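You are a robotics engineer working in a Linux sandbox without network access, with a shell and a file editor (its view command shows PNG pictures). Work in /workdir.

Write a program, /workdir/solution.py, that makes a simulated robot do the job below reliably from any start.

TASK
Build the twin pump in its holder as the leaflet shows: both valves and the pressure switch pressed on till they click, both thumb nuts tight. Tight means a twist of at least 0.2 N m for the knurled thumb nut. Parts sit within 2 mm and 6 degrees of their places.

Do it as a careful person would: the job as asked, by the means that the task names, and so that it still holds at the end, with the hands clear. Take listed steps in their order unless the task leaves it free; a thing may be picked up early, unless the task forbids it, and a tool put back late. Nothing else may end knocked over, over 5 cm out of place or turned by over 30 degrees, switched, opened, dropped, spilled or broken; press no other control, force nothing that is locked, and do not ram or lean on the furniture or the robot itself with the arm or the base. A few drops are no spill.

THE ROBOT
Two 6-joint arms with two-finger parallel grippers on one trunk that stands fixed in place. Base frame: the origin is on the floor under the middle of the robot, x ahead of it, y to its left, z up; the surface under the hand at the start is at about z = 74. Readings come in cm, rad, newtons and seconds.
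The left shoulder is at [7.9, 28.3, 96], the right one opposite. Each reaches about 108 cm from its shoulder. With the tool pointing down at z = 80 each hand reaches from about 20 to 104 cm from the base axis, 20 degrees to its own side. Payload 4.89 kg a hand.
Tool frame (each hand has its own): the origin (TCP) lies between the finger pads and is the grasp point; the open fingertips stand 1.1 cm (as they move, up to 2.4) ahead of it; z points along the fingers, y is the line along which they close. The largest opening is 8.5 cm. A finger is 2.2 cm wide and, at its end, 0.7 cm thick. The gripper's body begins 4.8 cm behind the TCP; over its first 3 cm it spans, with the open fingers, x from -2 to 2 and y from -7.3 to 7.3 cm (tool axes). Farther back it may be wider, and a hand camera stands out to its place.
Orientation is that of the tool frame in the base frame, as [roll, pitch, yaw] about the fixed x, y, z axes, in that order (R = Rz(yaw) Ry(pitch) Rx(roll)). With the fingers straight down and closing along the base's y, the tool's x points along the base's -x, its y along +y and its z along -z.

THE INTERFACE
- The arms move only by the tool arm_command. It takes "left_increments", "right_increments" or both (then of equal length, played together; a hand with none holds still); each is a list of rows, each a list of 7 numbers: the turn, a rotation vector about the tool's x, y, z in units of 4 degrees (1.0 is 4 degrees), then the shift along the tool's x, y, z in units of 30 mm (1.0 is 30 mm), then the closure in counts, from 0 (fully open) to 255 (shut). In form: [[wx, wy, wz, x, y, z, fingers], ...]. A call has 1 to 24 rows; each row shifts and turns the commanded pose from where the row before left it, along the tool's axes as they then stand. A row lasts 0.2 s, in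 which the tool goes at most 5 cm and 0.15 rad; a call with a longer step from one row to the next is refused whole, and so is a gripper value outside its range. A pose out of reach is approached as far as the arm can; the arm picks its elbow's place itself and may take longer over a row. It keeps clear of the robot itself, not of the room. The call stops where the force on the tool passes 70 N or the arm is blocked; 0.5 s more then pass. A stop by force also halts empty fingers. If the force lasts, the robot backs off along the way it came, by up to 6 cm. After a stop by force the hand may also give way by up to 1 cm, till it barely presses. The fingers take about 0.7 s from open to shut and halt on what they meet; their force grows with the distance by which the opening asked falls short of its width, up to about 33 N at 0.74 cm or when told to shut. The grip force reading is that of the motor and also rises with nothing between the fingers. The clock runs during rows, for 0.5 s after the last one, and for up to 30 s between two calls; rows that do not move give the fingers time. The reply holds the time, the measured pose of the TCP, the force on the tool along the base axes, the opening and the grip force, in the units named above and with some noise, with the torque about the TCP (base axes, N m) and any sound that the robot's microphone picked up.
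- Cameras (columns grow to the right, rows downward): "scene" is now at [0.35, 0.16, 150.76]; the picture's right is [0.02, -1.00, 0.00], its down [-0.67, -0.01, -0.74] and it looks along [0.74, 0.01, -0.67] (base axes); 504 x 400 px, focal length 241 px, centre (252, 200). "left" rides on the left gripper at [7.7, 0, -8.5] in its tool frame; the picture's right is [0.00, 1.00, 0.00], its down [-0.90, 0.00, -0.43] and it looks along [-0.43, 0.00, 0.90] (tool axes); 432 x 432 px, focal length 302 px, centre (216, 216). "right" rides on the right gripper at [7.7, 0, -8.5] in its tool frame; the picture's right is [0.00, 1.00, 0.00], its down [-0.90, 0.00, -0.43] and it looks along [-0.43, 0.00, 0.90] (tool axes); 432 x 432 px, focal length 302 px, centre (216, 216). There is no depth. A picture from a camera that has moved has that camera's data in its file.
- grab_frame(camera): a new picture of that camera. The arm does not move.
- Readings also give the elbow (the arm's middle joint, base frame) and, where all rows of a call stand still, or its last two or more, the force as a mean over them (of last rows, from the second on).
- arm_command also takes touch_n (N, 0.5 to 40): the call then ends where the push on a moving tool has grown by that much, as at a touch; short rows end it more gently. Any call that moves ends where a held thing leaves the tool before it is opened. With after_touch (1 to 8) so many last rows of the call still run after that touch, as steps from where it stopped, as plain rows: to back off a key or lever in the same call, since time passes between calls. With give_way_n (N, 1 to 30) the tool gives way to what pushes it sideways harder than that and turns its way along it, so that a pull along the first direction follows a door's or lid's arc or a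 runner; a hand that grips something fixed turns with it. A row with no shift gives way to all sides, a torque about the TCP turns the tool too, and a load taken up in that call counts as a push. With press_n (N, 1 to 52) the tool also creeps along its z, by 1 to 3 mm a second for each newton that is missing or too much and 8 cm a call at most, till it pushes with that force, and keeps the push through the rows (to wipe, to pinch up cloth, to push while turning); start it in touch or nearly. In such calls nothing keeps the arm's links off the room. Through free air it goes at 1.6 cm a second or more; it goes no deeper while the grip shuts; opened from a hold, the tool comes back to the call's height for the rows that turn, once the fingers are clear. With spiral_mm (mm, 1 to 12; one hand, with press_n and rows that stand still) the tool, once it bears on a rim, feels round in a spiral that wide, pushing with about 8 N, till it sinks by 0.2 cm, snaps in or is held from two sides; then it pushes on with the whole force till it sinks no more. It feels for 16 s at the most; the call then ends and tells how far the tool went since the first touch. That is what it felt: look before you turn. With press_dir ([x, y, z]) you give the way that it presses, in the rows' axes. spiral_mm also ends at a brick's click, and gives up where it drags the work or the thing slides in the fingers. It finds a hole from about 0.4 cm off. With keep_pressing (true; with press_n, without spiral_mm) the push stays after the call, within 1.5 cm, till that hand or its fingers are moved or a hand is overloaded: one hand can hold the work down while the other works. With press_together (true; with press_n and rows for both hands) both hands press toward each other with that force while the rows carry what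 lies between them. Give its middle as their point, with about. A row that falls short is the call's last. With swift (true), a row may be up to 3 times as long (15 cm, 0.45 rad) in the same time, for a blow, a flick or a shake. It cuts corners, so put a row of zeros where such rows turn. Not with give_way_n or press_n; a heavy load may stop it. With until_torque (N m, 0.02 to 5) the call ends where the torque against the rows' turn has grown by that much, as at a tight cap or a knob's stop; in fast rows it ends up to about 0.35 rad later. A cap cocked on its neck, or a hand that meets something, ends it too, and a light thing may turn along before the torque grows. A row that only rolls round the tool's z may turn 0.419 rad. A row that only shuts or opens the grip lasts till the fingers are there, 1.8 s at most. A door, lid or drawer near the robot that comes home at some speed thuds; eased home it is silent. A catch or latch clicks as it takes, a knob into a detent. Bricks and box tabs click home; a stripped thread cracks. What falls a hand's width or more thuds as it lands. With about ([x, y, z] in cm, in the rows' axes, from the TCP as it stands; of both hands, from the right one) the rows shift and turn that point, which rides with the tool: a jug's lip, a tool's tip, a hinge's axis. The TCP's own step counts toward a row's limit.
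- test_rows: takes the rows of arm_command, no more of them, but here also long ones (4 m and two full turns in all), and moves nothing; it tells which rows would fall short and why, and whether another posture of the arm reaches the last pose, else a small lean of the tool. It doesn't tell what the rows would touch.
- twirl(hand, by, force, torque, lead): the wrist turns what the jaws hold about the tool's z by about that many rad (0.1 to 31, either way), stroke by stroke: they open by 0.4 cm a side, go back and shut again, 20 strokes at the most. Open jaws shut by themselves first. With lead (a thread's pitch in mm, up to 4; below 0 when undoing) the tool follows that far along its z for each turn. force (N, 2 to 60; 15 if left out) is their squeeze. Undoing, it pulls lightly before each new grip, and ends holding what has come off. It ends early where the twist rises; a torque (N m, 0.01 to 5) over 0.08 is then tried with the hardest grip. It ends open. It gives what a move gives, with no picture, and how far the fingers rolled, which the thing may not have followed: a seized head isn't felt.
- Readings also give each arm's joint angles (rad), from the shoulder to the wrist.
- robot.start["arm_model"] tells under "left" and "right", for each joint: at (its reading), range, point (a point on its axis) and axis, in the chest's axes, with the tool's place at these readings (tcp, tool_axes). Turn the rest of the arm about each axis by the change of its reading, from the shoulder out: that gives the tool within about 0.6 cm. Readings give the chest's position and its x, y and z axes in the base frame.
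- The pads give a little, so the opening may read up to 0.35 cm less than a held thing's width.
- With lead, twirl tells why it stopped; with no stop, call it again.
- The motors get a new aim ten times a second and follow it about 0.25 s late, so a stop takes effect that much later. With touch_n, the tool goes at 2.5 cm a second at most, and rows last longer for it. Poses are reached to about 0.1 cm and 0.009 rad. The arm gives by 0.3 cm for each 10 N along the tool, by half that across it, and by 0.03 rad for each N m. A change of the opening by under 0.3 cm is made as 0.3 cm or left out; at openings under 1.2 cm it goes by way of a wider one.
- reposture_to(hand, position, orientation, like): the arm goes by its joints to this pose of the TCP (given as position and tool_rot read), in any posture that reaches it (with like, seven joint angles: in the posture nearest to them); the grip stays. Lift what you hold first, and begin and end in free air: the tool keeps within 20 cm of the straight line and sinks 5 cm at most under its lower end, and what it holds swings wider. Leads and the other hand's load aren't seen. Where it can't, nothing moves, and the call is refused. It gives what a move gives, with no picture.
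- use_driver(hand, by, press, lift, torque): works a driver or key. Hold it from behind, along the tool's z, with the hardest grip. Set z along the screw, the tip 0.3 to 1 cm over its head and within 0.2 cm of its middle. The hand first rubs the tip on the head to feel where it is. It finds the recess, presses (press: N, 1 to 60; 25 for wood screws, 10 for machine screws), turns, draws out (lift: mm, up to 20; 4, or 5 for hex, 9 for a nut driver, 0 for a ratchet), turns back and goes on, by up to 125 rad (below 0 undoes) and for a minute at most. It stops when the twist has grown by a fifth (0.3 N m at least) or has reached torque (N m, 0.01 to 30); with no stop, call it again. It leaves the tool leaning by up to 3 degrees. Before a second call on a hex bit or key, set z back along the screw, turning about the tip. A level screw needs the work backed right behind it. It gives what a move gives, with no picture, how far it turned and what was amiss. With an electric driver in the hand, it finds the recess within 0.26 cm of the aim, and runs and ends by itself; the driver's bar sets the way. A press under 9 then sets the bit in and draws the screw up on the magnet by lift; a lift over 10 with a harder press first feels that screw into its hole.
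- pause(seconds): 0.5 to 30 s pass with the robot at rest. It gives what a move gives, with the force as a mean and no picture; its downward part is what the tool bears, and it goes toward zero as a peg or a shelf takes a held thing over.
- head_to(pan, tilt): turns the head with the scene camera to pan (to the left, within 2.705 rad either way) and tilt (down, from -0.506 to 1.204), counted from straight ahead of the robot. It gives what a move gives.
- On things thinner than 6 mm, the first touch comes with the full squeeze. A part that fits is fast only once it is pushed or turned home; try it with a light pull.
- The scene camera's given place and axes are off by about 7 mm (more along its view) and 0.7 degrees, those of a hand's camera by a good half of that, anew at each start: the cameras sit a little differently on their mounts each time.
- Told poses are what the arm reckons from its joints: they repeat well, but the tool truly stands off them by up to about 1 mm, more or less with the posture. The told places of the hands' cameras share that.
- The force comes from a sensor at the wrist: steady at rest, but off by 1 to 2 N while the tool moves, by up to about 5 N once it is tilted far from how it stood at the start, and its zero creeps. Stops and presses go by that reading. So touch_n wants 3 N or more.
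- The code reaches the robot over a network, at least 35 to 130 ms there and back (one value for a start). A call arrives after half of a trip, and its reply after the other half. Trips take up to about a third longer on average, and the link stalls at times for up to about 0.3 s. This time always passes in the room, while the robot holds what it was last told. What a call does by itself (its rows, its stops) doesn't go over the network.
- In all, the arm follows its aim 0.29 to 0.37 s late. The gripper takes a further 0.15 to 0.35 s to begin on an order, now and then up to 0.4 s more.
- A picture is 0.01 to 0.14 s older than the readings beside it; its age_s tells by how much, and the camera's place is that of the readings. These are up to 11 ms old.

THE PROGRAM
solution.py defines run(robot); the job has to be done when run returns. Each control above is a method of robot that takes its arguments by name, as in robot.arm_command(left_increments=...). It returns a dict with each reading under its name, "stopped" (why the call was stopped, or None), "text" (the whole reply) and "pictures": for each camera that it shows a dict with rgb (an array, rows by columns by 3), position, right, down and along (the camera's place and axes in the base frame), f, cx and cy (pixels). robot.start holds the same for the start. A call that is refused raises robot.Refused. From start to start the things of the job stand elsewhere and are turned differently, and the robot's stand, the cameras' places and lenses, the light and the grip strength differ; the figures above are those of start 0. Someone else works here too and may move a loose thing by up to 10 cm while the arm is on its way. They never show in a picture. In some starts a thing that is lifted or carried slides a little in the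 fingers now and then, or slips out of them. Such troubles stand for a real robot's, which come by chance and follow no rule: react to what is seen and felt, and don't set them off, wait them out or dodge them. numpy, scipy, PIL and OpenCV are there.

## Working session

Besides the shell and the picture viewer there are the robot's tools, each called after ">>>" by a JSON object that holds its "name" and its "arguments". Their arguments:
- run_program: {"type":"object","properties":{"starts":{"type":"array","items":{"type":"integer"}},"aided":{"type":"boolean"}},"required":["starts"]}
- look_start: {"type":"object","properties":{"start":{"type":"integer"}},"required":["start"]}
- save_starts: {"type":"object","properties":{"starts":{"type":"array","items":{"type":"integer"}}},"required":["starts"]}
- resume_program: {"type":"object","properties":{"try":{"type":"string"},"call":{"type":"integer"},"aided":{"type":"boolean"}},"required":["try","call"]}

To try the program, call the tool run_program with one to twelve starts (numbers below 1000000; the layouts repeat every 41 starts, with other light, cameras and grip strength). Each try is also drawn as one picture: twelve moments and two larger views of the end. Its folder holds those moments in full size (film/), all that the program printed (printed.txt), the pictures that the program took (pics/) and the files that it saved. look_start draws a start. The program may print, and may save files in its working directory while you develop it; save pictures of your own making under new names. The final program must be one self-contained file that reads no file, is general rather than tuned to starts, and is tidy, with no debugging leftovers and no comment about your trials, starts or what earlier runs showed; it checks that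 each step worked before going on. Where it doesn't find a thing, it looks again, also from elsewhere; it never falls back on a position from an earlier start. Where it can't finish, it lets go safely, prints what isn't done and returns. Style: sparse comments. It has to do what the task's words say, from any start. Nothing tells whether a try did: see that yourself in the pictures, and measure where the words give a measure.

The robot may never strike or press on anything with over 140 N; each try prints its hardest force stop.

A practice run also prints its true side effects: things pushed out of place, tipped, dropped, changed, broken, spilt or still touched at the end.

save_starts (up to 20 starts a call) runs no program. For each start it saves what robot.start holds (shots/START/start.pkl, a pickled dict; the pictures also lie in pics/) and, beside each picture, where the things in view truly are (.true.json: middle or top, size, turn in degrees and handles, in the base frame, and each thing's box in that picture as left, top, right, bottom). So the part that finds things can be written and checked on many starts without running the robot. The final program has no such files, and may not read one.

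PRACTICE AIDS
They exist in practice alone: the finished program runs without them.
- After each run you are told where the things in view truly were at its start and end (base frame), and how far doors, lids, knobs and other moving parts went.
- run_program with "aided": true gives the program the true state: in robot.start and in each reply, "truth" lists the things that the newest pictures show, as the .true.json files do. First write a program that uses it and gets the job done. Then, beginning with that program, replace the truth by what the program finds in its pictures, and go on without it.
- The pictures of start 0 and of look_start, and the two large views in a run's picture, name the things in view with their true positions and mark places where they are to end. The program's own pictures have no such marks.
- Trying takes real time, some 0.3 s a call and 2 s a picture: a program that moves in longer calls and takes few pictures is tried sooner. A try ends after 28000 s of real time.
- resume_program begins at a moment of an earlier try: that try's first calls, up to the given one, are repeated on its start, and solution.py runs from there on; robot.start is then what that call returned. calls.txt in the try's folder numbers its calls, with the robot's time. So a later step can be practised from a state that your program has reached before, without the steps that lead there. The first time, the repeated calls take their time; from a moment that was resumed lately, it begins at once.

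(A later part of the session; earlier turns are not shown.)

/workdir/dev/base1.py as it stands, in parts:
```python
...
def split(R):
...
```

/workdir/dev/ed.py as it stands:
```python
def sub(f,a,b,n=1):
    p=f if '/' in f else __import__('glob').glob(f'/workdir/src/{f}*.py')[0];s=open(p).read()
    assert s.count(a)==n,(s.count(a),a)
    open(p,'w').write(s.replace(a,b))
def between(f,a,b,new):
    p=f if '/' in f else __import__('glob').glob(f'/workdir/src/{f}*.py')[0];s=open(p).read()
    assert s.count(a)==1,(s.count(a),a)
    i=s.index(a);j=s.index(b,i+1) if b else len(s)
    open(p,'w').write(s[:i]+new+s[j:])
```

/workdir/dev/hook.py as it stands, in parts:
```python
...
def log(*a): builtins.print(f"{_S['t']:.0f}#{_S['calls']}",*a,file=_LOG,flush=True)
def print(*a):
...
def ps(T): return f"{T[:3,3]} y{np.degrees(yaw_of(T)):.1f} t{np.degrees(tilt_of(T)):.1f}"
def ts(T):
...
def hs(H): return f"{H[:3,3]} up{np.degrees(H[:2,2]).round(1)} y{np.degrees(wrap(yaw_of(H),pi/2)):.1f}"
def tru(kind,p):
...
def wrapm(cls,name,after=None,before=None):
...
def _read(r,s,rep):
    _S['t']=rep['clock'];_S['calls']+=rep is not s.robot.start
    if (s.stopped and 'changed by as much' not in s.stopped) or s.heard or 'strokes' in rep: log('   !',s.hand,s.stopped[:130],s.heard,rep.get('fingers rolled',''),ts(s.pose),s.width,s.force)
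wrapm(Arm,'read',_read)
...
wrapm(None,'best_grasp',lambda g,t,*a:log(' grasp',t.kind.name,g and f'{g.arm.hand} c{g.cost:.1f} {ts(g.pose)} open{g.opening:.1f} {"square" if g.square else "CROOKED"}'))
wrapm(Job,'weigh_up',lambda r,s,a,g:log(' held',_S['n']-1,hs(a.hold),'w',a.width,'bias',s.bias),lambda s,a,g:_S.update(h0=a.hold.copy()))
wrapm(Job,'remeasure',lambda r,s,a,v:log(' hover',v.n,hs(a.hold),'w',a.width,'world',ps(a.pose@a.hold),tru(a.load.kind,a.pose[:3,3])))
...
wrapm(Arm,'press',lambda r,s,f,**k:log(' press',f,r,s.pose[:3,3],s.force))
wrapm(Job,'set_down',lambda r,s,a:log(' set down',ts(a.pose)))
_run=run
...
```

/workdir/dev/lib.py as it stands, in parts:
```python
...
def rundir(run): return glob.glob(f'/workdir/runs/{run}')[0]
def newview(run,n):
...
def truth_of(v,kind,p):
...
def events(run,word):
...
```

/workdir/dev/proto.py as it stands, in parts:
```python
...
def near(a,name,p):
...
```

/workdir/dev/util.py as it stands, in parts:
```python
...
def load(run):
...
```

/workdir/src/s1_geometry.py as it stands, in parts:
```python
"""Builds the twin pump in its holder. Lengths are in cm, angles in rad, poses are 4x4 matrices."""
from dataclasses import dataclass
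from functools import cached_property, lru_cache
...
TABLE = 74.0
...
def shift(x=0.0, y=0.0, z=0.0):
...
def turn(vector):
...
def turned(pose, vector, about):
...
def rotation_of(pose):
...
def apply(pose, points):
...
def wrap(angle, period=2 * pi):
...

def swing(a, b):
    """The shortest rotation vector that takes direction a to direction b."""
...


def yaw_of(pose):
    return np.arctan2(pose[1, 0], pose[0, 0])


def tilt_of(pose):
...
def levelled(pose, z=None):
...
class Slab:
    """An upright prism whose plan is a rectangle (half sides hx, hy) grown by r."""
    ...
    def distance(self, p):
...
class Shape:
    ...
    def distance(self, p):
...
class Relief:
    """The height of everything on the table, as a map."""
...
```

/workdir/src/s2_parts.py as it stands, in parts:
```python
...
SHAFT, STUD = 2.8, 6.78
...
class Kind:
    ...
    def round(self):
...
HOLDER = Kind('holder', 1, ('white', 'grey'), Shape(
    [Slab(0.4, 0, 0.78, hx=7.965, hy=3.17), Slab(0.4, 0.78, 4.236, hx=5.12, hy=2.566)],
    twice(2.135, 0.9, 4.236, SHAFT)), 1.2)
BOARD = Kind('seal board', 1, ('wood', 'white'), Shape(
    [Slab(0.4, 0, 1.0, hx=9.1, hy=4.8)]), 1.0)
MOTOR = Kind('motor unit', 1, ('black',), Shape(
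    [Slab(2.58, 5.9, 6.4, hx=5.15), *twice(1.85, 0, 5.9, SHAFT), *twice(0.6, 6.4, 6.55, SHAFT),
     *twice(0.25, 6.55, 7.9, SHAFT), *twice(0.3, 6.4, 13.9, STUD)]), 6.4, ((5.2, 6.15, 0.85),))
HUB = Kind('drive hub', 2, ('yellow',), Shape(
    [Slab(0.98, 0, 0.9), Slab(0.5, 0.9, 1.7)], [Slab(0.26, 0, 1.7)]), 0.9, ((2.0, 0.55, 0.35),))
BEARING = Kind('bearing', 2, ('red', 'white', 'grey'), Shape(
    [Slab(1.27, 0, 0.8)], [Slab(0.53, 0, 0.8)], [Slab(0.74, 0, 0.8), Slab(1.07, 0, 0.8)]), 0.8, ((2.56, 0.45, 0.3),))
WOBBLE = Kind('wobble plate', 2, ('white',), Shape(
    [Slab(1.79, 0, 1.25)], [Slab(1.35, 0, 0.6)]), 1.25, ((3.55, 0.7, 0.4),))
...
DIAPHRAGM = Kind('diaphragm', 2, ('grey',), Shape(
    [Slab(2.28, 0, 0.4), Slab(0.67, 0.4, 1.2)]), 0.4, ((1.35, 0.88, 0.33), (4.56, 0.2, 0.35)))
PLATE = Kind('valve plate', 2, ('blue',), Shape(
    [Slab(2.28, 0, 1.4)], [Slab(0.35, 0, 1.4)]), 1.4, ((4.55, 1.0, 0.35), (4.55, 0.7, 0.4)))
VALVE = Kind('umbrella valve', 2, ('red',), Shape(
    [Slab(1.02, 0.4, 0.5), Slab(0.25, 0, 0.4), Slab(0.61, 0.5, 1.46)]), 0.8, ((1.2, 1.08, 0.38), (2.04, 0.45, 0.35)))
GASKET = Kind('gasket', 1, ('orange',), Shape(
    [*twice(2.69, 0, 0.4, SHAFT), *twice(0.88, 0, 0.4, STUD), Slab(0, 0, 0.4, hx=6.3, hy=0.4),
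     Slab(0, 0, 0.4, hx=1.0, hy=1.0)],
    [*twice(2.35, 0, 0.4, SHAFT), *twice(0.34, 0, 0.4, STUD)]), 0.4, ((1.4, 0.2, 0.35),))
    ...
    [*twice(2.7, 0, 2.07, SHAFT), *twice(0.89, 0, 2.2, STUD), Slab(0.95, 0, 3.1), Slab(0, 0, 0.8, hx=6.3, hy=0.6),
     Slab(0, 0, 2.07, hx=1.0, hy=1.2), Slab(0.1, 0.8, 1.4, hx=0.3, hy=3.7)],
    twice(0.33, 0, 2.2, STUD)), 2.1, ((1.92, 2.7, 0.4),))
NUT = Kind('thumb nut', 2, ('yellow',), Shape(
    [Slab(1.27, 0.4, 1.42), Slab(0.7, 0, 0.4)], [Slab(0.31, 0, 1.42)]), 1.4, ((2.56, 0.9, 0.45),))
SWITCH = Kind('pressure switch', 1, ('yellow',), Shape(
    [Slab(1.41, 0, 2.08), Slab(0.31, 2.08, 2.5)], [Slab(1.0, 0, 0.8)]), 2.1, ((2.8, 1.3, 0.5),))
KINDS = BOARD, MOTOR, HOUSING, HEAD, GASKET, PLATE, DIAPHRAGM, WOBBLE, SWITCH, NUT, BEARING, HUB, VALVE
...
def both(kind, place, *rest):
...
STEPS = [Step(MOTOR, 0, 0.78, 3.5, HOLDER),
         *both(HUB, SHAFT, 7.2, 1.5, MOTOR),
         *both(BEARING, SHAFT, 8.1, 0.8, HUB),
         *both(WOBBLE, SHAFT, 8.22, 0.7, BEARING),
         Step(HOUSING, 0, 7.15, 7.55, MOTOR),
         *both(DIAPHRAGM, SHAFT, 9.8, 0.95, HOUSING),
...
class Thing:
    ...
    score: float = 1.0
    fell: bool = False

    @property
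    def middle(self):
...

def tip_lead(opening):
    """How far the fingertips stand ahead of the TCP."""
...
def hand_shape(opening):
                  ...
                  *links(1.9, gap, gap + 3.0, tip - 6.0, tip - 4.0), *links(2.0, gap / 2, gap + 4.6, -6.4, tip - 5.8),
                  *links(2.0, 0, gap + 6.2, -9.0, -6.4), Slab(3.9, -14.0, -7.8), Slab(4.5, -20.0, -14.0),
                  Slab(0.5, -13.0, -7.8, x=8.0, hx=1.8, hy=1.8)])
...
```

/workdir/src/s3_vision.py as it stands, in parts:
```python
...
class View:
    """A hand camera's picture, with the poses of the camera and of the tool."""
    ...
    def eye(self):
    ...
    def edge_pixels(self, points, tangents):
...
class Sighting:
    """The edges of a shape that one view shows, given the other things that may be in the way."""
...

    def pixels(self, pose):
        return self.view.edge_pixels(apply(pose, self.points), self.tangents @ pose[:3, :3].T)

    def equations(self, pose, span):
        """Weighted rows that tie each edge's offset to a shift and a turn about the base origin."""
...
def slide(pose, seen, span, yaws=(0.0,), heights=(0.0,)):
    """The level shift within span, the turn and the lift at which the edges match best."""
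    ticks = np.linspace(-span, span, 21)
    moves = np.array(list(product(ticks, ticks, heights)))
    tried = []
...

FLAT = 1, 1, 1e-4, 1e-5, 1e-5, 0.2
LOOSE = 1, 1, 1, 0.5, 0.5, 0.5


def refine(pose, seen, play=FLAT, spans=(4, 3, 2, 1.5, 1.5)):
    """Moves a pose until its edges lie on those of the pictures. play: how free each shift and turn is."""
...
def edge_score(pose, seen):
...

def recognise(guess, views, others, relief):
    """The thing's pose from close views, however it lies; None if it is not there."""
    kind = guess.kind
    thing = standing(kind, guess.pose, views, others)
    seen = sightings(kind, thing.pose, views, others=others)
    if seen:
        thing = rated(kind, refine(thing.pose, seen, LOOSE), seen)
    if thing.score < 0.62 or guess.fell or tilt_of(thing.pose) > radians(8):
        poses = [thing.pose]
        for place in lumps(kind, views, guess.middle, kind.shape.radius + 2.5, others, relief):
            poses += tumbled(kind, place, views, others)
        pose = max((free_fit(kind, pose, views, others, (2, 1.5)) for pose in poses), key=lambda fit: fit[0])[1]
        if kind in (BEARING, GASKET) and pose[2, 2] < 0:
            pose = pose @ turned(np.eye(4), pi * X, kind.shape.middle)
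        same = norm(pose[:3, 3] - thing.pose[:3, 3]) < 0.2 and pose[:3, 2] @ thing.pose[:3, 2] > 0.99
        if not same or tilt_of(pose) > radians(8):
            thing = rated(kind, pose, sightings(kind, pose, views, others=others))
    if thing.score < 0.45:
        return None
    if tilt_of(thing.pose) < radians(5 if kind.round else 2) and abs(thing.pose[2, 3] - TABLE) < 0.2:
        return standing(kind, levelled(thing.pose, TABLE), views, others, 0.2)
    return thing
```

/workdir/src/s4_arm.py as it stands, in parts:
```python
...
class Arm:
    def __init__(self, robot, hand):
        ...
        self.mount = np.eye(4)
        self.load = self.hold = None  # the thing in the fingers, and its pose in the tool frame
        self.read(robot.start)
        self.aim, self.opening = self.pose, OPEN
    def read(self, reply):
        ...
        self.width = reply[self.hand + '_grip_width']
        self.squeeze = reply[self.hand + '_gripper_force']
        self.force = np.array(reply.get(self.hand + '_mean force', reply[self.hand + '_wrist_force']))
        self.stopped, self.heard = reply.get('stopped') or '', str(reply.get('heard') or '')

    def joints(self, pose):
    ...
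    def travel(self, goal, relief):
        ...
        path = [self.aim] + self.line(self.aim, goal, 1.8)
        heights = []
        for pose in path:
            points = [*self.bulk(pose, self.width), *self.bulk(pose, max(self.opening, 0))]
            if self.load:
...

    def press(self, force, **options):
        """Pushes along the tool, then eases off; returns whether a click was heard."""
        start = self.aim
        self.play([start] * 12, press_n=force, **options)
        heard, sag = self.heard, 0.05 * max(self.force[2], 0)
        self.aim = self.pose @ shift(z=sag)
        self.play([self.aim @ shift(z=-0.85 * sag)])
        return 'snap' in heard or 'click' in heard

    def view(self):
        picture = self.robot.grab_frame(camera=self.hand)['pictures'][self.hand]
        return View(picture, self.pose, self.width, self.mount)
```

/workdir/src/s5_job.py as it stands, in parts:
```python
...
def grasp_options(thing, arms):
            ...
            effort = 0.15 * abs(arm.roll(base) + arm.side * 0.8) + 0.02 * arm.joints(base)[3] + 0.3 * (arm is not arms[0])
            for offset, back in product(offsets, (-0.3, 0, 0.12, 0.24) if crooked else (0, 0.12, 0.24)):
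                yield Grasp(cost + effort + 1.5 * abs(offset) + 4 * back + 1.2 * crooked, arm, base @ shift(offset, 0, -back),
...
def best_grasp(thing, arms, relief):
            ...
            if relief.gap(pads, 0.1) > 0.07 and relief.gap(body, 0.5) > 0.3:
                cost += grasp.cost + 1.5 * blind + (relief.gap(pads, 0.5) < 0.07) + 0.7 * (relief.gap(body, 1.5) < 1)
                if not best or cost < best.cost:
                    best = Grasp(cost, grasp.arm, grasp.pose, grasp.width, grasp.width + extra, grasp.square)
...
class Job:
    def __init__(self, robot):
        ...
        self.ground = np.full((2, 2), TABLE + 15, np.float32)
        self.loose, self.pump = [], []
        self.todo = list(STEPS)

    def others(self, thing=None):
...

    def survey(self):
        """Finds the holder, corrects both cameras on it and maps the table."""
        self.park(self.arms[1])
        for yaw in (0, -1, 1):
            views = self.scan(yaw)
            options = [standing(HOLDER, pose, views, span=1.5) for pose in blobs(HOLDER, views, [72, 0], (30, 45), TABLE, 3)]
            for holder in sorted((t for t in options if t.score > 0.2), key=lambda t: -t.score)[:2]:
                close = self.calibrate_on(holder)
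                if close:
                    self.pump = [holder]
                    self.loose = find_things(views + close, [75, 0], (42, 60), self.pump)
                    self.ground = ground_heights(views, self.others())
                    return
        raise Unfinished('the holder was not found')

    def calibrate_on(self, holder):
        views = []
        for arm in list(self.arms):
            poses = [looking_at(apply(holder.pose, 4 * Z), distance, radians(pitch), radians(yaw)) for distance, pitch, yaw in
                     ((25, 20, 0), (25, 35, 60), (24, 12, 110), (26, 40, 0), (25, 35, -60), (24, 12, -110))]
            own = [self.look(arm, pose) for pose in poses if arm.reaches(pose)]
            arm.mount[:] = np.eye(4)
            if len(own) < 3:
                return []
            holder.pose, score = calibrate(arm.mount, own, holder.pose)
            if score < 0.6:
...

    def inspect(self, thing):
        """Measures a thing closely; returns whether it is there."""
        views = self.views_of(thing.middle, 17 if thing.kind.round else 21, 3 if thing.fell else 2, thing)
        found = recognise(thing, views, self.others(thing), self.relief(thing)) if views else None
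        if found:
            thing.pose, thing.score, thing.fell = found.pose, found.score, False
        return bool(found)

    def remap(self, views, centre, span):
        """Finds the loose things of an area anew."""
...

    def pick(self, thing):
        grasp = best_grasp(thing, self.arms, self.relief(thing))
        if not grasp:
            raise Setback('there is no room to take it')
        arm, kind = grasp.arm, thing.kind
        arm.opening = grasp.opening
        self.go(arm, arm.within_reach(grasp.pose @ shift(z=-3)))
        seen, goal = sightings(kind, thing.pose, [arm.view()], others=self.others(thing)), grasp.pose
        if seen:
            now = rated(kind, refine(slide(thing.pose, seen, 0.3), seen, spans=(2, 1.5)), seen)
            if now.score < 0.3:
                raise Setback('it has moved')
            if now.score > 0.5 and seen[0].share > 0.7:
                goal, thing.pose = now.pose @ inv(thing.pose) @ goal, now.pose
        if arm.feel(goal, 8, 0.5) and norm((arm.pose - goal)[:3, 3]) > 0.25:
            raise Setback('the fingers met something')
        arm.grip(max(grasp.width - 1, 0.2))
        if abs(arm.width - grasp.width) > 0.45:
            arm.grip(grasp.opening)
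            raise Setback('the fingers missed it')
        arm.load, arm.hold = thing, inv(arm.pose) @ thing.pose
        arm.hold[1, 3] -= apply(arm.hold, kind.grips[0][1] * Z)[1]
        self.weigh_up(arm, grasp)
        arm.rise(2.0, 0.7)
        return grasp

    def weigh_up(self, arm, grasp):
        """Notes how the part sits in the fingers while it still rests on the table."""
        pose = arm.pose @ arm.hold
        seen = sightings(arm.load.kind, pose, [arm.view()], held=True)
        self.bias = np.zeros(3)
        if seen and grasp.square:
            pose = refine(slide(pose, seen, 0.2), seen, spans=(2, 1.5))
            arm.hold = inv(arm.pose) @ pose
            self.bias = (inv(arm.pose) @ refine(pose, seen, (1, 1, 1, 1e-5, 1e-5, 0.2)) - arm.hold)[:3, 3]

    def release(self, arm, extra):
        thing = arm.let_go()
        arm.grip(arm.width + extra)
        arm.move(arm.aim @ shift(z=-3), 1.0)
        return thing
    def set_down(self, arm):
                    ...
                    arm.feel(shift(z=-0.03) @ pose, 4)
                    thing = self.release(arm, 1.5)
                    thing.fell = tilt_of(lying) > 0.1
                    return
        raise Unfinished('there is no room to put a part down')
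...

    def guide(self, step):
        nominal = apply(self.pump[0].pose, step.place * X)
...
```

View /workdir/pics/t.png

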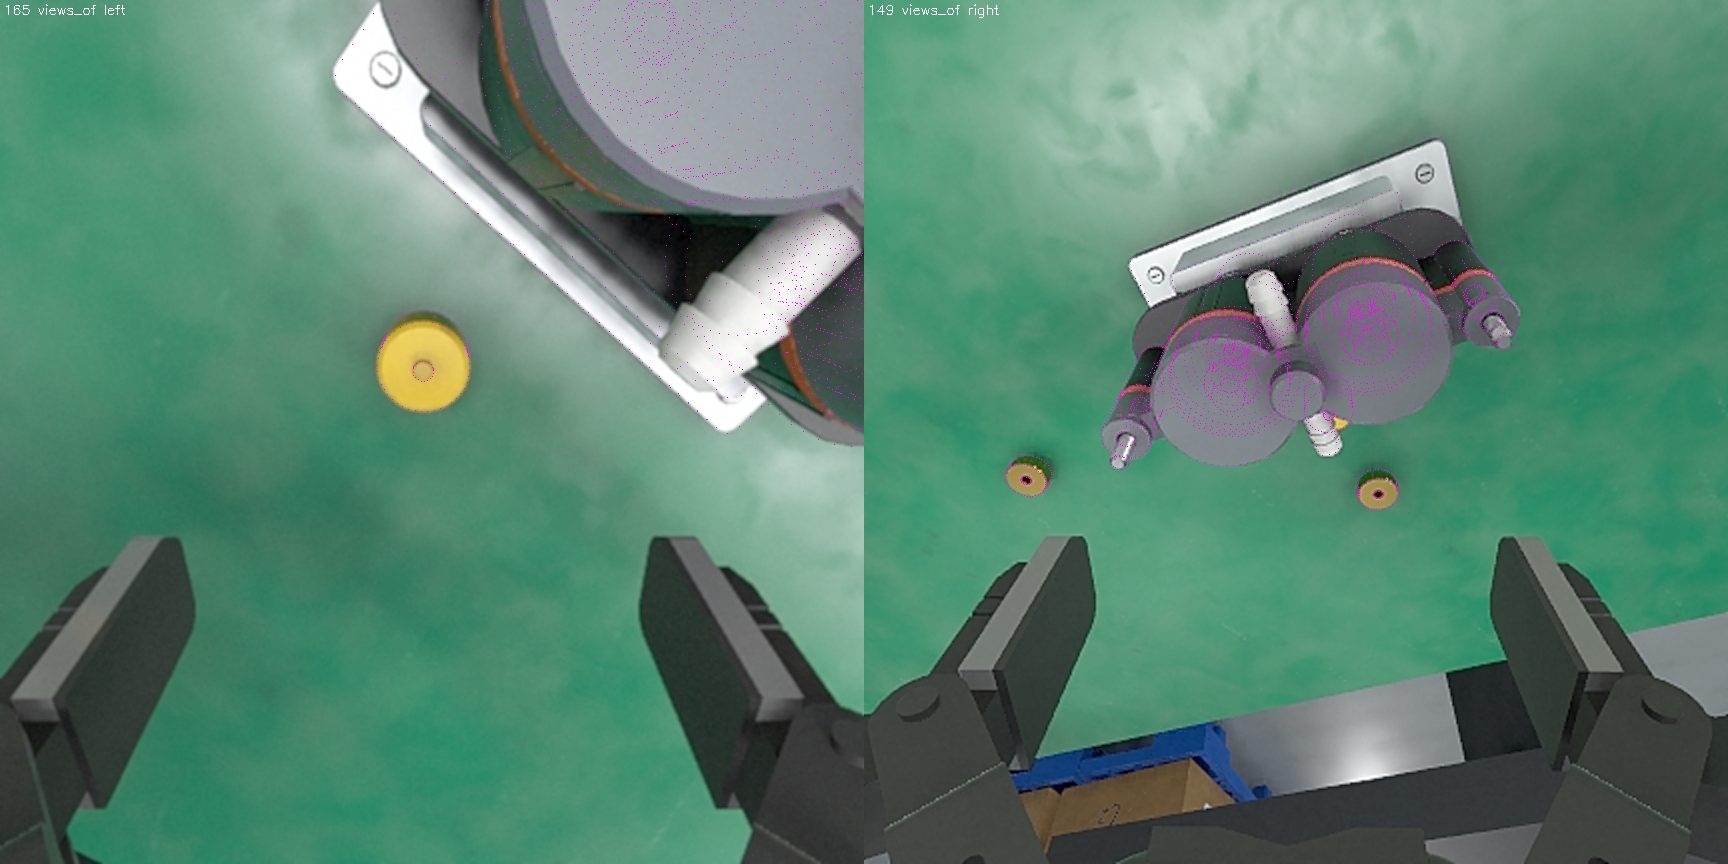

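```bash
cd /workdir/dev && python3 - <<'E'
from ed import *
# geometry
between('s1',"def swing(a, b):","def yaw_of","")
# parts
sub('s2',"Slab(3.9, -14.0, -7.8), Slab(4.5, -20.0, -14.0)","Slab(4.6, -20.0, -7.8)")
sub('s2',"Slab(0.1, 0.8, 1.4, hx=0.3, hy=3.7)","Slab(0.1, 1.1, 1.9, hx=0.3, hy=3.7)")
sub('s2',"*both(HUB, SHAFT, 7.2, 1.5, MOTOR)","*both(HUB, SHAFT, 7.25, 1.45, MOTOR)")
sub('s2',"*both(BEARING, SHAFT, 8.1, 0.8, HUB)","*both(BEARING, SHAFT, 8.15, 0.8, HUB)")
sub('s2',"*both(WOBBLE, SHAFT, 8.22, 0.7, BEARING)","*both(WOBBLE, SHAFT, 8.24, 0.7, BEARING)")
sub('s2',"""    fell: bool = False

""","""    fell: bool = False  # it may lie in any way
    fast: bool = False  # clicked home, or tight
    misses: tuple = ()  # tool poses at which taking it failed

""")
# vision
between('s3',"    def pixels(self, pose):","    def equations(self",'''    def near(self, spot, radius):
        """Keeps only the edges round a spot on the shape."""
        keep = (norm((self.points - spot)[:, :2], axis=1) < radius) & (self.points[:, 2] > spot[2] - 1.6)
        self.points, self.tangents = self.points[keep], self.tangents[keep]
        return self

    def trace(self, pose):
        """Moves the points onto the edges as the picture has them."""
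        slope, _, offset, weight = self.equations(pose, 1.5)
        self.points = self.points + (slope * (offset * (weight > 0) / (slope ** 2).sum(1))[:, None]) @ pose[:3, :3]

    def pixels(self, pose):
        return self.view.edge_pixels(apply(pose, self.points), self.tangents @ pose[:3, :3].T)

''')
sub('s3',"    ticks = np.linspace(-span, span, 21)\n","    ticks = np.unique(np.linspace(-span, span, 21))\n")
sub('s3',"""FLAT = 1, 1, 1e-4, 1e-5, 1e-5, 0.2
""","""SIDEWAYS = 1, 1, 1e-4, 1e-5, 1e-5, 1e-5
FLAT = 1, 1, 1e-4, 1e-5, 1e-5, 0.2
""")
sub('s3',"spans=(4, 3, 2, 1.5, 1.5)):","spans=(2, 1.5, 1.5)):")
between('s3',"def recognise(guess",None,'''def recognise(guess, views, others, relief):
    """The thing's pose from close views, however it lies; None if it is not there."""
    kind, pose = guess.kind, guess.pose
    seen = sightings(kind, pose, views, others=others)
    if seen:
        yaws = [0.0] if kind.round else radians(np.arange(-4.5, 5, 1.5))
        pose = slide(pose, seen, 0.8, yaws, np.linspace(-0.9, 0.9, 13))
    merit, pose = free_fit(kind, pose, views, others, (3, 2, 1.5, 1.5))
    thing = rated(kind, pose, sightings(kind, pose, views, others=others))
    if thing.score < 0.58 or guess.fell or tilt_of(pose) > radians(8):
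        for place in lumps(kind, views, guess.middle, kind.shape.radius + 2.5, others, relief):
            for start in tumbled(kind, place, views, others):
                merit, pose = max((merit, pose), free_fit(kind, start, views, others, (2, 1.5)), key=lambda fit: fit[0])
        if kind in (BEARING, GASKET) and pose[2, 2] < 0:
            pose = pose @ turned(np.eye(4), pi * X, kind.shape.middle)
        thing = rated(kind, pose, sightings(kind, pose, views, others=others))
    if thing.score < 0.42:
        return None
    if tilt_of(pose) < radians(4.5 if kind.round else 1.5):
        thing.pose = levelled(pose @ shift(*kind.shape.middle)) @ shift(*-kind.shape.middle)
        if abs(pose[2, 3] - TABLE) < 0.2:
            thing.pose[2, 3] = TABLE
    return thing
''')
# arm
sub('s4',"""        self.load = self.hold = None  # the thing in the fingers, and its pose in the tool frame
""","""        self.load = self.hold = self.sight = None  # the held thing, its pose in the tool frame, and its looks there
        self.clicks = 0
""")
sub('s4',"""        self.squeeze = reply[self.hand + '_gripper_force']
""","")
sub('s4',"""        self.stopped, self.heard = reply.get('stopped') or '', str(reply.get('heard') or '')
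""","""        self.stopped = reply.get('stopped') or ''
        self.clicks += any(sound in str(reply.get('heard')) for sound in ('snap', 'click'))
""")
sub('s4',"""        heights = []
        for pose in path:
""","""        if self.load:  # parts are carried low
            path[1:-1] = [shift(z=min(self.aim[2, 3], goal[2, 3]) - pose[2, 3]) @ pose for pose in path[1:-1]]
        heights = []
        for pose in path:
""")
between('s4',"    def press(self, force","    def view(self):",'''    def press(self, force, **options):
        """Pushes along the tool, then eases off."""
        self.play([self.aim] * 12, press_n=force, **options)
        sag = 0.05 * max(self.force[2], 0)
        self.aim = self.pose @ shift(z=sag)
        self.play([self.aim @ shift(z=-sag)])

''')
sub('s4',"""        return View(picture, self.pose, self.width, self.mount)
""","""        return View(picture, self.pose, self.width, self.mount)

    def take(self, thing):
        \"\"\"Notes how a thing sits in the shut fingers while it still rests where it lay.\"\"\"
        self.load, self.hold, self.sight = thing, inv(self.pose) @ thing.pose, None
        self.hold[1, 3] -= apply(self.hold, thing.kind.grips[0][1] * Z)[1]
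        pose = self.pose @ self.hold
        seen = sightings(thing.kind, pose, [self.view()], held=True)
        if seen:
            pose = refine(slide(pose, seen, 0.15), seen)
            seen[0].trace(pose)
            self.hold, self.sight = inv(self.pose) @ pose, seen[0]

    def check_hold(self):
        \"\"\"Looks whether the held thing has slid in the fingers since.\"\"\"
        if not self.sight:
            return
        self.sight.view, seen, before = self.view(), [self.sight], self.pose @ self.hold
        starts = slide(before, seen, 0, heights=np.arange(-1, 0.5, 0.04)), slide(before, seen, 0.6)
        poses = [refine(start, seen, (0.04, 0.04, 1, 0.02, 0.02, 0.01)) for start in starts]
        pose = poses[int(edge_score(poses[1], seen) > edge_score(poses[0], seen) + 0.05)]
        if edge_score(pose, seen) < 0.3 or pose[:3, 2] @ before[:3, 2] < np.cos(radians(7)):
            raise Setback('it has turned in the fingers')
        if norm(self.sight.pixels(pose)[0] - self.sight.pixels(before)[0], axis=1).mean() > 1.3:
            self.hold = inv(self.pose) @ pose
""")
# job
sub('s5',"""            for offset, back in product(offsets,""","""            effort += sum(3 * np.exp(-(norm(rotation_of(inv(miss) @ base)) / 0.5) ** 2) for miss in thing.misses)
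            for offset, back in product(offsets,""")
sub('s5',"""                cost += grasp.cost + 1.5 * blind + (relief.gap(pads, 0.5) < 0.07) + 0.7 * (relief.gap(body, 1.5) < 1)
""","""                cramped = 1.0 * (relief.gap(pads, 0.5) < 0.07) + 1.0 * (relief.gap(body, 1.5) < 1)
                cost += grasp.cost + 1.5 * blind + cramped * (1 + 2 * len(thing.misses))
""")
between('s5',"    def survey(self):","    def calibrate_on",'''    def survey(self):
        """Finds the holder, corrects both cameras on it and maps the table."""
        self.park(self.arms[1])
        for yaw in (0, -1, 1):
            views = self.scan(yaw)
            close = [] if self.pump else self.find_holder(views)
            if self.pump:
                self.loose += find_things(views + close, [75, 0], (42, 60), self.others())
                self.ground = ground_heights(views, self.others()) if close else self.ground
                if len(self.loose) == sum(kind.count for kind in KINDS):
                    return
        if not self.pump:
            raise Unfinished('the holder was not found')

    def find_holder(self, views):
        """Returns the close views taken of it, if it was found."""
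        options = [standing(HOLDER, pose, views, span=1.5) for pose in blobs(HOLDER, views, [72, 0], (30, 45), TABLE, 3)]
        for holder in sorted((t for t in options if t.score > 0.15), key=lambda t: -t.score)[:2]:
            close = self.calibrate_on(holder)
            if close:
                self.pump = [holder]
                return close
        return []

''')
sub('s5',"((25, 20, 0), (25, 35, 60), (24, 12, 110), (26, 40, 0), (25, 35, -60), (24, 12, -110))]","((25, 20, 0), (25, 35, 60), (24, 18, 125), (26, 40, 0), (25, 35, -60), (24, 18, -125))]")
between('s5',"    def inspect(self, thing):","    def remap(",'''    def inspect(self, thing):
        """Measures a thing closely; returns whether it is there."""
        self.close = self.views_of(thing.middle, 17 if thing.kind.round else 21, 3 if thing.fell else 2, thing)
        found = recognise(thing, self.close, self.others(thing), self.relief(thing)) if self.close else None
        if found:
            thing.pose, thing.score, thing.fell = found.pose, found.score, False
        return bool(found)

''')
sub('s5',"""        self.loose, self.pump = [], []
""","""        self.loose, self.pump = [], []
        self.close = []  # the views of the thing inspected last
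""")
between('s5',"    def pick(self, thing):","    def release(self",'''    def pick(self, thing):
        """Takes a thing up; returns whether it can be fitted from that grasp."""
        grasp = best_grasp(thing, self.arms, self.relief(thing))
        if not grasp:
            self.clear_round(thing)
            raise Setback('there was no room to take it')
        arm, kind, goal = grasp.arm, thing.kind, grasp.pose
        arm.opening = grasp.opening
        self.go(arm, arm.within_reach(goal @ shift(z=-3)))
        seen = sightings(kind, thing.pose, [arm.view()], others=self.others(thing))
        if seen:
            now = rated(kind, refine(slide(thing.pose, seen, 0.3), seen, SIDEWAYS if kind.round else FLAT), seen)
            if now.score < 0.25:
                thing.misses += (goal,)
                raise Setback('it is not where it was')
            if now.score > 0.45 and seen[0].share > 0.7:
                goal, thing.pose = now.pose @ inv(thing.pose) @ goal, now.pose
        blocked = arm.feel(goal, 8, 0.5) and norm((arm.pose - goal)[:3, 3]) > 0.25
        if not blocked:
            arm.grip(max(grasp.width - 1, 0.2))
        if blocked or abs(arm.width - grasp.width) > 0.45:
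            thing.misses += (goal,)
            arm.grip(grasp.opening)
            arm.move(arm.aim @ shift(z=-3))
            raise Setback('the fingers met something' if blocked else 'the fingers missed it')
        arm.take(thing)
        thing.misses, thing.fast = (), False
        arm.rise(2.0, 0.7)
        return grasp.square

    def clear_round(self, thing):
        """Moves the nearest loose part away from a thing."""
        def gap(other):
            return thing.kind.shape.distance(apply(inv(thing.pose) @ other.pose, other.kind.shape.skin)).min()

        for other in sorted((t for t in self.loose if t is not thing and t.kind.grips and gap(t) < 4), key=gap):
            if self.inspect(other) and best_grasp(other, self.arms, self.relief(other)):
                self.pick(other)
                self.set_down(self.arms[0])
                return

''')
sub('s5',"""                    thing = self.release(arm, 1.5)
                    thing.fell = tilt_of(lying) > 0.1
""","""                    self.release(arm, 1.5).fell = tilt_of(lying) > 0.1
""")
between('s5',"    def guide(self, step):",None,'''    def seat(self, step, views, others):
        """The pose at which the part is home, after measuring its guide in the views."""
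        nominal = apply(self.pump[0].pose, [step.place, 0, step.height])
        guide = min((t for t in self.pump if t.kind is step.guide), key=lambda t: norm((t.middle - nominal)[:2]))
        kind, along = guide.kind, yaw_of(self.pump[0].pose)
        spot = np.array([0 if kind.round else step.place * np.sign(np.cos(yaw_of(guide.pose) - along)), 0, kind.face])
        seen = [Sighting(view, kind.shape, guide.pose, [t for t in others if t is not guide]) for view in views]
        seen = [s for s in seen if len(s.near(spot, max(step.kind.shape.radius + 0.5, 2.5 * kind.round)).points) > 25]
        if seen:
            pose = refine(slide(guide.pose, seen, 0.3), seen, SIDEWAYS if step.kind.round else FLAT)
            guide.pose = pose if edge_score(pose, seen) > 0.35 else guide.pose
        along += 0 if kind.round else wrap(yaw_of(guide.pose) - along, pi)
        return shift(*apply(guide.pose, spot)[:2], nominal[2]) @ turn(along * Z)

    def seated(self, thing, step, leeway):
        if norm(apply(self.pump[0].pose, [step.place, 0, step.height]) - thing.pose[:3, 3]) > 1.5:
            return False
        error = inv(self.seat(step, self.close, self.others())) @ thing.pose
        aside = leeway + (0.14 if step.kind in (WOBBLE, DIAPHRAGM, PLATE) else 0.3)  # the others centre themselves
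        above = 0.25 + (0 if thing.fast or step.kind is GASKET else step.short)
        return norm(error[:2, 3]) < aside and -0.3 < error[2, 3] < above and tilt_of(error) < radians(6)

    def tool_for(self, arm, step, seat):
        """The tool pose at which the held part is home, with the hand between the studs."""
        want = yaw_of(seat) + pi / 2 * (step.kind is GASKET)
        want = min((want, want + pi), key=lambda yaw: abs(arm.roll(tool_at(seat[:3, 3], yaw))))
        spin = wrap(want - yaw_and_lean(seat @ inv(arm.hold))[0])
        return seat @ turn((spin if step.kind.round else pi * round(spin / pi)) * Z) @ inv(arm.hold)

    def line_up(self, arm, step):
        """From beside the pump, checks the hold and measures the seat."""
        over = shift(z=step.entry + 1.7) @ self.tool_for(arm, step, self.seat(step, [], []))
        poses = [over @ shift(*aside) for aside in ([(-7, 0)] if step.kind is GASKET else [(-4.5, 6.5), (-4.5, -6.5)])]
        self.go(arm, min(poses, key=lambda p: norm((p - arm.pose)[:3, 3]) + 100 * (not arm.reaches(p))))
        arm.check_hold()
        return self.seat(step, [arm.view()], self.others() + [Thing(step.kind, arm.pose @ arm.hold)])

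    def lower(self, arm, step, seat):
        """Lowers the part by feel; returns whether it got into its seat."""
        def left():
            return (arm.pose @ arm.hold - seat)[2, 3] - step.short

        enough = min(0.3, (step.entry - step.short) / 2)
        for force in (4, 6, 8):
            before = left()
            arm.feel(shift(z=-before - 0.4) @ arm.aim, force)
            if left() < 0.15 or (force > 4 and before - left() < 0.08):
                break
        if left() > 0.15:
            arm.check_hold()
        if left() > enough and step.kind.round:
            arm.press(8, spiral_mm=3)
            arm.check_hold()
        return left() < enough

    def insert(self, arm, step):
        seat, clicks = self.line_up(arm, step), arm.clicks
        self.go(arm, shift(z=step.entry + 0.45) @ self.tool_for(arm, step, seat))
        for nudge in ((0, 0), (0.13, 0), (-0.13, 0), (0, 0.13), (0, -0.13)):
            over = shift(z=step.entry + 0.45) @ self.tool_for(arm, step, seat) @ shift(*nudge)
            if any(nudge):
                arm.rise(over[2, 3] - arm.pose[2, 3])
            arm.correct(over, 0.055)
            if self.lower(arm, step, seat):
                for force in (20, 30) if step.kind is VALVE else ():
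                    if arm.clicks == clicks:
                        arm.press(force)
                thing = self.release(arm, 0.9)
                thing.pose, thing.fast = shift(z=step.short * (step.kind is NUT)) @ seat, arm.clicks > clicks
                return
        arm.rise(step.entry + 1)
        raise Setback('it does not go in')

    def tool_over(self, arm, thing, height):
        yaw = yaw_of(self.pump[0].pose)
        poses = [tool_at(thing.pose[:3, 3] + height * Z, yaw + k * pi) for k in (0, 1)]
        return min(poses, key=lambda pose: abs(arm.roll(pose)))

    def click_home(self, arm, thing):
        """Presses on the thing with shut fingertips, harder each time, until it clicks."""
        top, clicks = self.tool_over(arm, thing, thing.kind.shape.top + tip_lead(0)), arm.clicks
        arm.grip(0)
        self.go(arm, shift(z=1.7) @ top)
        arm.feel(shift(z=-0.4) @ top, 4)
        for force in (25, 38, 52):
            if arm.clicks == clicks:
                arm.press(force)
        arm.rise(3)
        thing.fast = arm.clicks > clicks

    def tighten(self, arm, nut):
        width, level, depth = NUT.grips[0]
        grip = self.tool_over(arm, nut, level - depth + tip_lead(width))
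        arm.opening = width + 1.2
        self.go(arm, shift(z=2.5) @ grip)
        arm.feel(grip, 8, 0.5)
        for _ in range(4):
            arm.read(self.robot.twirl(hand=arm.hand, by=31, lead=1.0, torque=0.3))
            arm.aim = arm.pose
            if arm.stopped:
                break
        nut.fast = 'rose to the torque' in arm.stopped
        nut.pose = shift(z=(arm.pose - grip)[2, 3]) @ nut.pose
        arm.grip(width + 1.2)
        arm.rise(3)

    def fit(self, step):
        """Brings a part to its seat and fastens it, looking after each action at what came of it."""
        thing = None
        for attempt in range(16):
            try:
                self.free_hands()
                thing = self.locate(step.kind, thing if thing in self.loose else None)
                if not self.seated(thing, step, 0.02 * attempt):
                    if self.pick(thing):
                        self.insert(self.arms[0], step)
                elif step.kind in (VALVE, SWITCH) and not thing.fast:
                    self.click_home(self.arms[0], thing)
                elif step.kind is NUT and not thing.fast:
                    self.tighten(self.arms[0], thing)
                else:
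                    self.loose.remove(thing)
                    self.pump.append(thing)
                    return
            except Setback as setback:
                print(f'{step.kind.name}: {setback}; trying again')
        raise Unfinished(f'the {step.kind.name} would not go home')

    def free_hands(self):
        if self.arms[0].load:
            self.set_down(self.arms[0])

    def walled_in(self, thing):
        """Whether a part lies where the growing pump will leave no room to take it."""
        holder = self.pump[0].pose
        gap = HOLDER.shape.distance(apply(inv(holder) @ thing.pose, thing.kind.shape.skin)).min()
        if gap > 4 or thing.kind in (BOARD, MOTOR):
            return False
        built = [Thing(s.kind, holder @ shift(s.place, 0, s.height)) for s in STEPS]
        earlier = built[:[t.kind for t in built].index(thing.kind) + thing.kind.count - 1]
        grasp = best_grasp(thing, self.arms, Relief(self.others(thing) + earlier, self.ground))
        return not (grasp and grasp.square)

    def make_room(self):
        for thing in [t for t in self.loose if self.walled_in(t)]:
            for _ in range(6):
                try:
                    self.free_hands()
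                    thing = self.locate(thing.kind, thing if thing in self.loose else None)
                    if not self.walled_in(thing):
                        break
                    self.pick(thing)
                except Setback as setback:
                    print(f'{thing.kind.name}: {setback}; trying again')

    def build(self):
        self.survey()
        self.make_room()
        while self.todo:
            self.fit(self.todo[0])
            self.todo.pop(0)

    def stand_clear(self):
        arm = self.arms[0]
        for _ in range(3):
            with suppress(Unfinished, Setback, self.robot.Refused):
                self.free_hands()
                arm.opening = OPEN
                self.park(arm)
                return


def run(robot):
    job = Job(robot)
    try:
        job.build()
        print('The pump is built.')
    except (Unfinished, Setback, robot.Refused) as trouble:
        print(f'Stopped: {trouble}. Not done: ' + ', '.join(step.kind.name for step in job.todo))
    job.stand_clear()
''')
sub('s1',"from dataclasses import","from contextlib import suppress\nfrom dataclasses import")
# hook
sub('./hook.py',"""or s.heard or 'strokes' in rep: log('   !',s.hand,s.stopped[:130],s.heard,rep.get('fingers rolled',''),ts(s.pose),s.width,s.force)""",
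"""or rep.get('heard'): log('   !',s.hand,s.stopped[:230],rep.get('heard') or '',rep.get('fingers rolled',''),ts(s.pose),s.width,s.force)
    _S['rep']=rep
    if 'strokes' in rep or 'spiral' in rep['text']: builtins.print(_S['t'],rep['text'],file=open('texts.txt','a'))""")
between('./hook.py',"wrapm(Job,'weigh_up'","wrapm(Job,'set_down'",'''wrapm(Arm,'take',lambda r,a,t:log(' held',_S['n']-1,hs(a.hold),'w',a.width))
wrapm(Arm,'check_hold',lambda r,a:log(' hover',_S['n']-1,'SLID '+hs(a.hold) if a.hold is not _S['h0'] else '','world',ps(a.pose@a.hold),tru(a.load.kind,a.pose[:3,3])),lambda a:_S.update(h0=a.hold))
wrapm(Job,'seat',lambda r,*a:_S.update(seat=r))
wrapm(Job,'line_up',lambda r,s,a,st:log(' seat',ps(r),'moved',(r-_S['seat0'])[:2,3]),lambda s,a,st:_S.update(seat0=s.seat(st,[],[])))
wrapm(Job,'lower',lambda r,s,a,st,h:log(' lower','ok' if r else 'STUCK',(a.pose@a.hold-h)[:3,3],'F',a.force))
wrapm(Job,'seated',lambda r,s,t,st,l:t.pose[2,3]>74.5 and norm((s.pump[0].pose-t.pose)[:2,3])<8 and log(' SEATED' if r else ' NOT SEATED',ps(inv(s.seat(st,[],[]))@t.pose)))
wrapm(Arm,'press',lambda r,s,f,**k:log(' SPIRAL' if k else ' press',f,s.pose[:3,3],(s.pose-_S['p0'])[:3,3],s.force),lambda s,f,**k:_S.update(p0=s.pose))
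wrapm(Arm,'feel',lambda r,s,g,f,st=.25:r and st==.5 and log(' TOUCH',(s.pose-g)[:3,3],s.force,_S['rep'][s.hand+'_torque'],s.stopped[30:200]))
''')
E
cat > t8.py <<'E'
from lib import *
rng=np.random.default_rng(0);n=0
for run in sys.argv[1:]:
  G=np.load(rundir(run)+'/ground.npy')
  for ns,rest in events(run,'seen'):
    k=next(k for k in KINDS if rest.strip().startswith(k.name))
    if 'None' in rest or 'TRUE' not in rest: continue
    p=np.array(re.search(r'\[(.*?)\]',rest)[1].split(),float);V=[newview(run,n) for n in ns];t=truth_of(V[-1],k,p+k.shape.middle)
    T=shift(*t['centre'][:2],t['foot_top_z'][0])@turn(radians(t['yaw'])*Z)
    if t['tilt']>2 or norm((T[:3,3]-p)[:2])>1: continue
    oth=[x for x in V[0].pump+V[0].loose if not(x.kind is k and norm((x.pose-T)[:2,3])<2)]
    t0=time.time();r=recognise(Thing(k,shift(*rng.uniform(-.5,.5,3))@T@turn(rng.uniform(-.05,.05)*Z)),V,oth,Relief(oth,G));n+=1
    if not r or norm((r.pose-T)[:3,3])>.2 or tilt_of(r.pose)>0 or r.score<.6: print(run,ns,k.name,r and ((r.pose-T)[:3,3],np.degrees(tilt_of(r.pose)).round(),round(r.score,2)),round(time.time()-t0,1))
print(n)
E
python3 t8.py 020_start1 & python3 t8.py 020_start2 020_start4; wait
```

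```text
020_start1 [45, 46] motor unit (array([ 0.023, -0.01 , -0.039]), np.float64(0.0), np.float64(0.69)) 0.7
020_start1 [70, 71] bearing (array([0.056, 0.007, 0.21 ]), np.float64(0.0), np.float64(0.8)) 0.1
020_start1 [72, 73] bearing (array([0.036, 0.066, 0.   ]), np.float64(0.0), np.float64(0.82)) 0.1
020_start1 [85, 86, 87] bearing (array([-0.071,  0.035,  0.148]), np.float64(0.0), np.float64(0.81)) 0.2
020_start1 [92, 93] bearing (array([-0.076,  0.017,  0.13 ]), np.float64(0.0), np.float64(0.84)) 0.1
020_start1 [97, 98] bearing (array([-0.007, -0.018,  0.   ]), np.float64(0.0), np.float64(0.86)) 0.1
020_start1 [146, 147] diaphragm (array([0.155, 0.247, 0.492]), np.float64(5.0), np.float64(0.61)) 0.1
020_start1 [148, 149] valve plate (array([ 0.038, -0.063,  0.   ]), np.float64(0.0), np.float64(0.72)) 0.1
020_start1 [183, 184] gasket (array([-0.021, -0.048,  0.15 ]), np.float64(0.0), np.float64(0.74)) 0.9
020_start1 [198, 199] thumb nut (array([0.005, 0.062, 0.069]), np.float64(0.0), np.float64(0.72)) 0.1
49
020_start2 [45, 46] motor unit (array([-0.109,  0.047, -0.093]), np.float64(0.0), np.float64(0.69)) 0.8
020_start2 [128, 129] bearing (array([-0.053,  0.042,  0.159]), np.float64(0.0), np.float64(0.82)) 0.1
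020_start2 [198, 199] gasket (array([ 0.069, -0.092,  0.049]), np.float64(0.0), np.float64(0.73)) 1.1
020_start2 [209, 210] thumb nut (array([ 0.023, -0.033,  0.   ]), np.float64(0.0), np.float64(0.72)) 0.1
020_start2 [214, 215] thumb nut (array([ 0.098, -0.186,  0.026]), np.float64(0.0), np.float64(0.7)) 0.1
020_start4 [43, 44] drive hub (array([ 0.076, -0.03 ,  0.   ]), np.float64(0.0), np.float64(0.81)) 0.1
020_start4 [48, 49] drive hub (array([-0.009, -0.01 ,  0.167]), np.float64(0.0), np.float64(0.77)) 0.1
020_start4 [55, 56] drive hub (array([ 0.011, -0.055,  0.17 ]), np.float64(0.0), np.float64(0.78)) 0.1
020_start4 [57, 58] bearing (array([-0.04 , -0.045,  0.   ]), np.float64(0.0), np.float64(0.85)) 0.1
020_start4 [118, 119] valve plate (array([0.035, 0.028, 0.055]), np.float64(0.0), np.float64(0.83)) 0.1
020_start4 [120, 121] umbrella valve (array([0.021, 0.027, 0.   ]), np.float64(0.0), np.float64(0.74)) 0.1
020_start4 [150, 151] thumb nut (array([-0.037,  0.006,  0.   ]), np.float64(0.0), np.float64(0.76)) 0.1
020_start4 [188, 189] pressure switch (array([ 0.033, -0.028,  0.   ]), np.float64(0.0), np.float64(0.86)) 0.1
89
```

```bash
cd /workdir/dev && python3 - <<'E'
from ed import *
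between('s3',"    kind, pose = guess.kind, guess.pose\n","        if kind in (BEARING, GASKET) and pose[2, 2] < 0:",'''    kind = guess.kind

    def best_of(starts):
        return max((free_fit(kind, start, views, others, (3, 2, 1.5, 1.5)) for start in starts), key=lambda fit: fit[0])[1]

    pose, seen = guess.pose, sightings(kind, guess.pose, views, others=others)
    if seen:
        yaws = [0.0] if kind.round else radians(np.arange(-4.5, 5, 1.5))
        pose = best_of(slide(pose, seen, 0.8, yaws, heights) for heights in np.linspace(-0.9, 0.9, 15).reshape(5, 3))
    thing = rated(kind, pose, sightings(kind, pose, views, others=others))
    if thing.score < 0.58 or guess.fell or tilt_of(pose) > radians(8):
        for place in lumps(kind, views, guess.middle, kind.shape.radius + 2.5, others, relief):
            pose = best_of([pose, *tumbled(kind, place, views, others)])
''')
sub('s5',"above = 0.25 + (0 if","above = leeway + 0.27 + (0 if")
sub('./t8.py',"tilt_of(r.pose)>0 ","tilt_of(r.pose)>0.01 ")
E
python3 t8.py 020_start1 & python3 t8.py 020_start2 020_start4; wait; cd ..; dev/mk; python3 -c "import solution"
```

```text
020_start1 [70, 71] bearing (array([0.058, 0.007, 0.21 ]), np.float64(0.0), np.float64(0.8)) 0.2
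49
020_start2 [198, 199] gasket (array([ 0.074, -0.094,  0.072]), np.float64(2.0), np.float64(0.73)) 1.4
020_start2 [214, 215] thumb nut (array([ 0.097, -0.188,  0.028]), np.float64(0.0), np.float64(0.7)) 0.2
89
```

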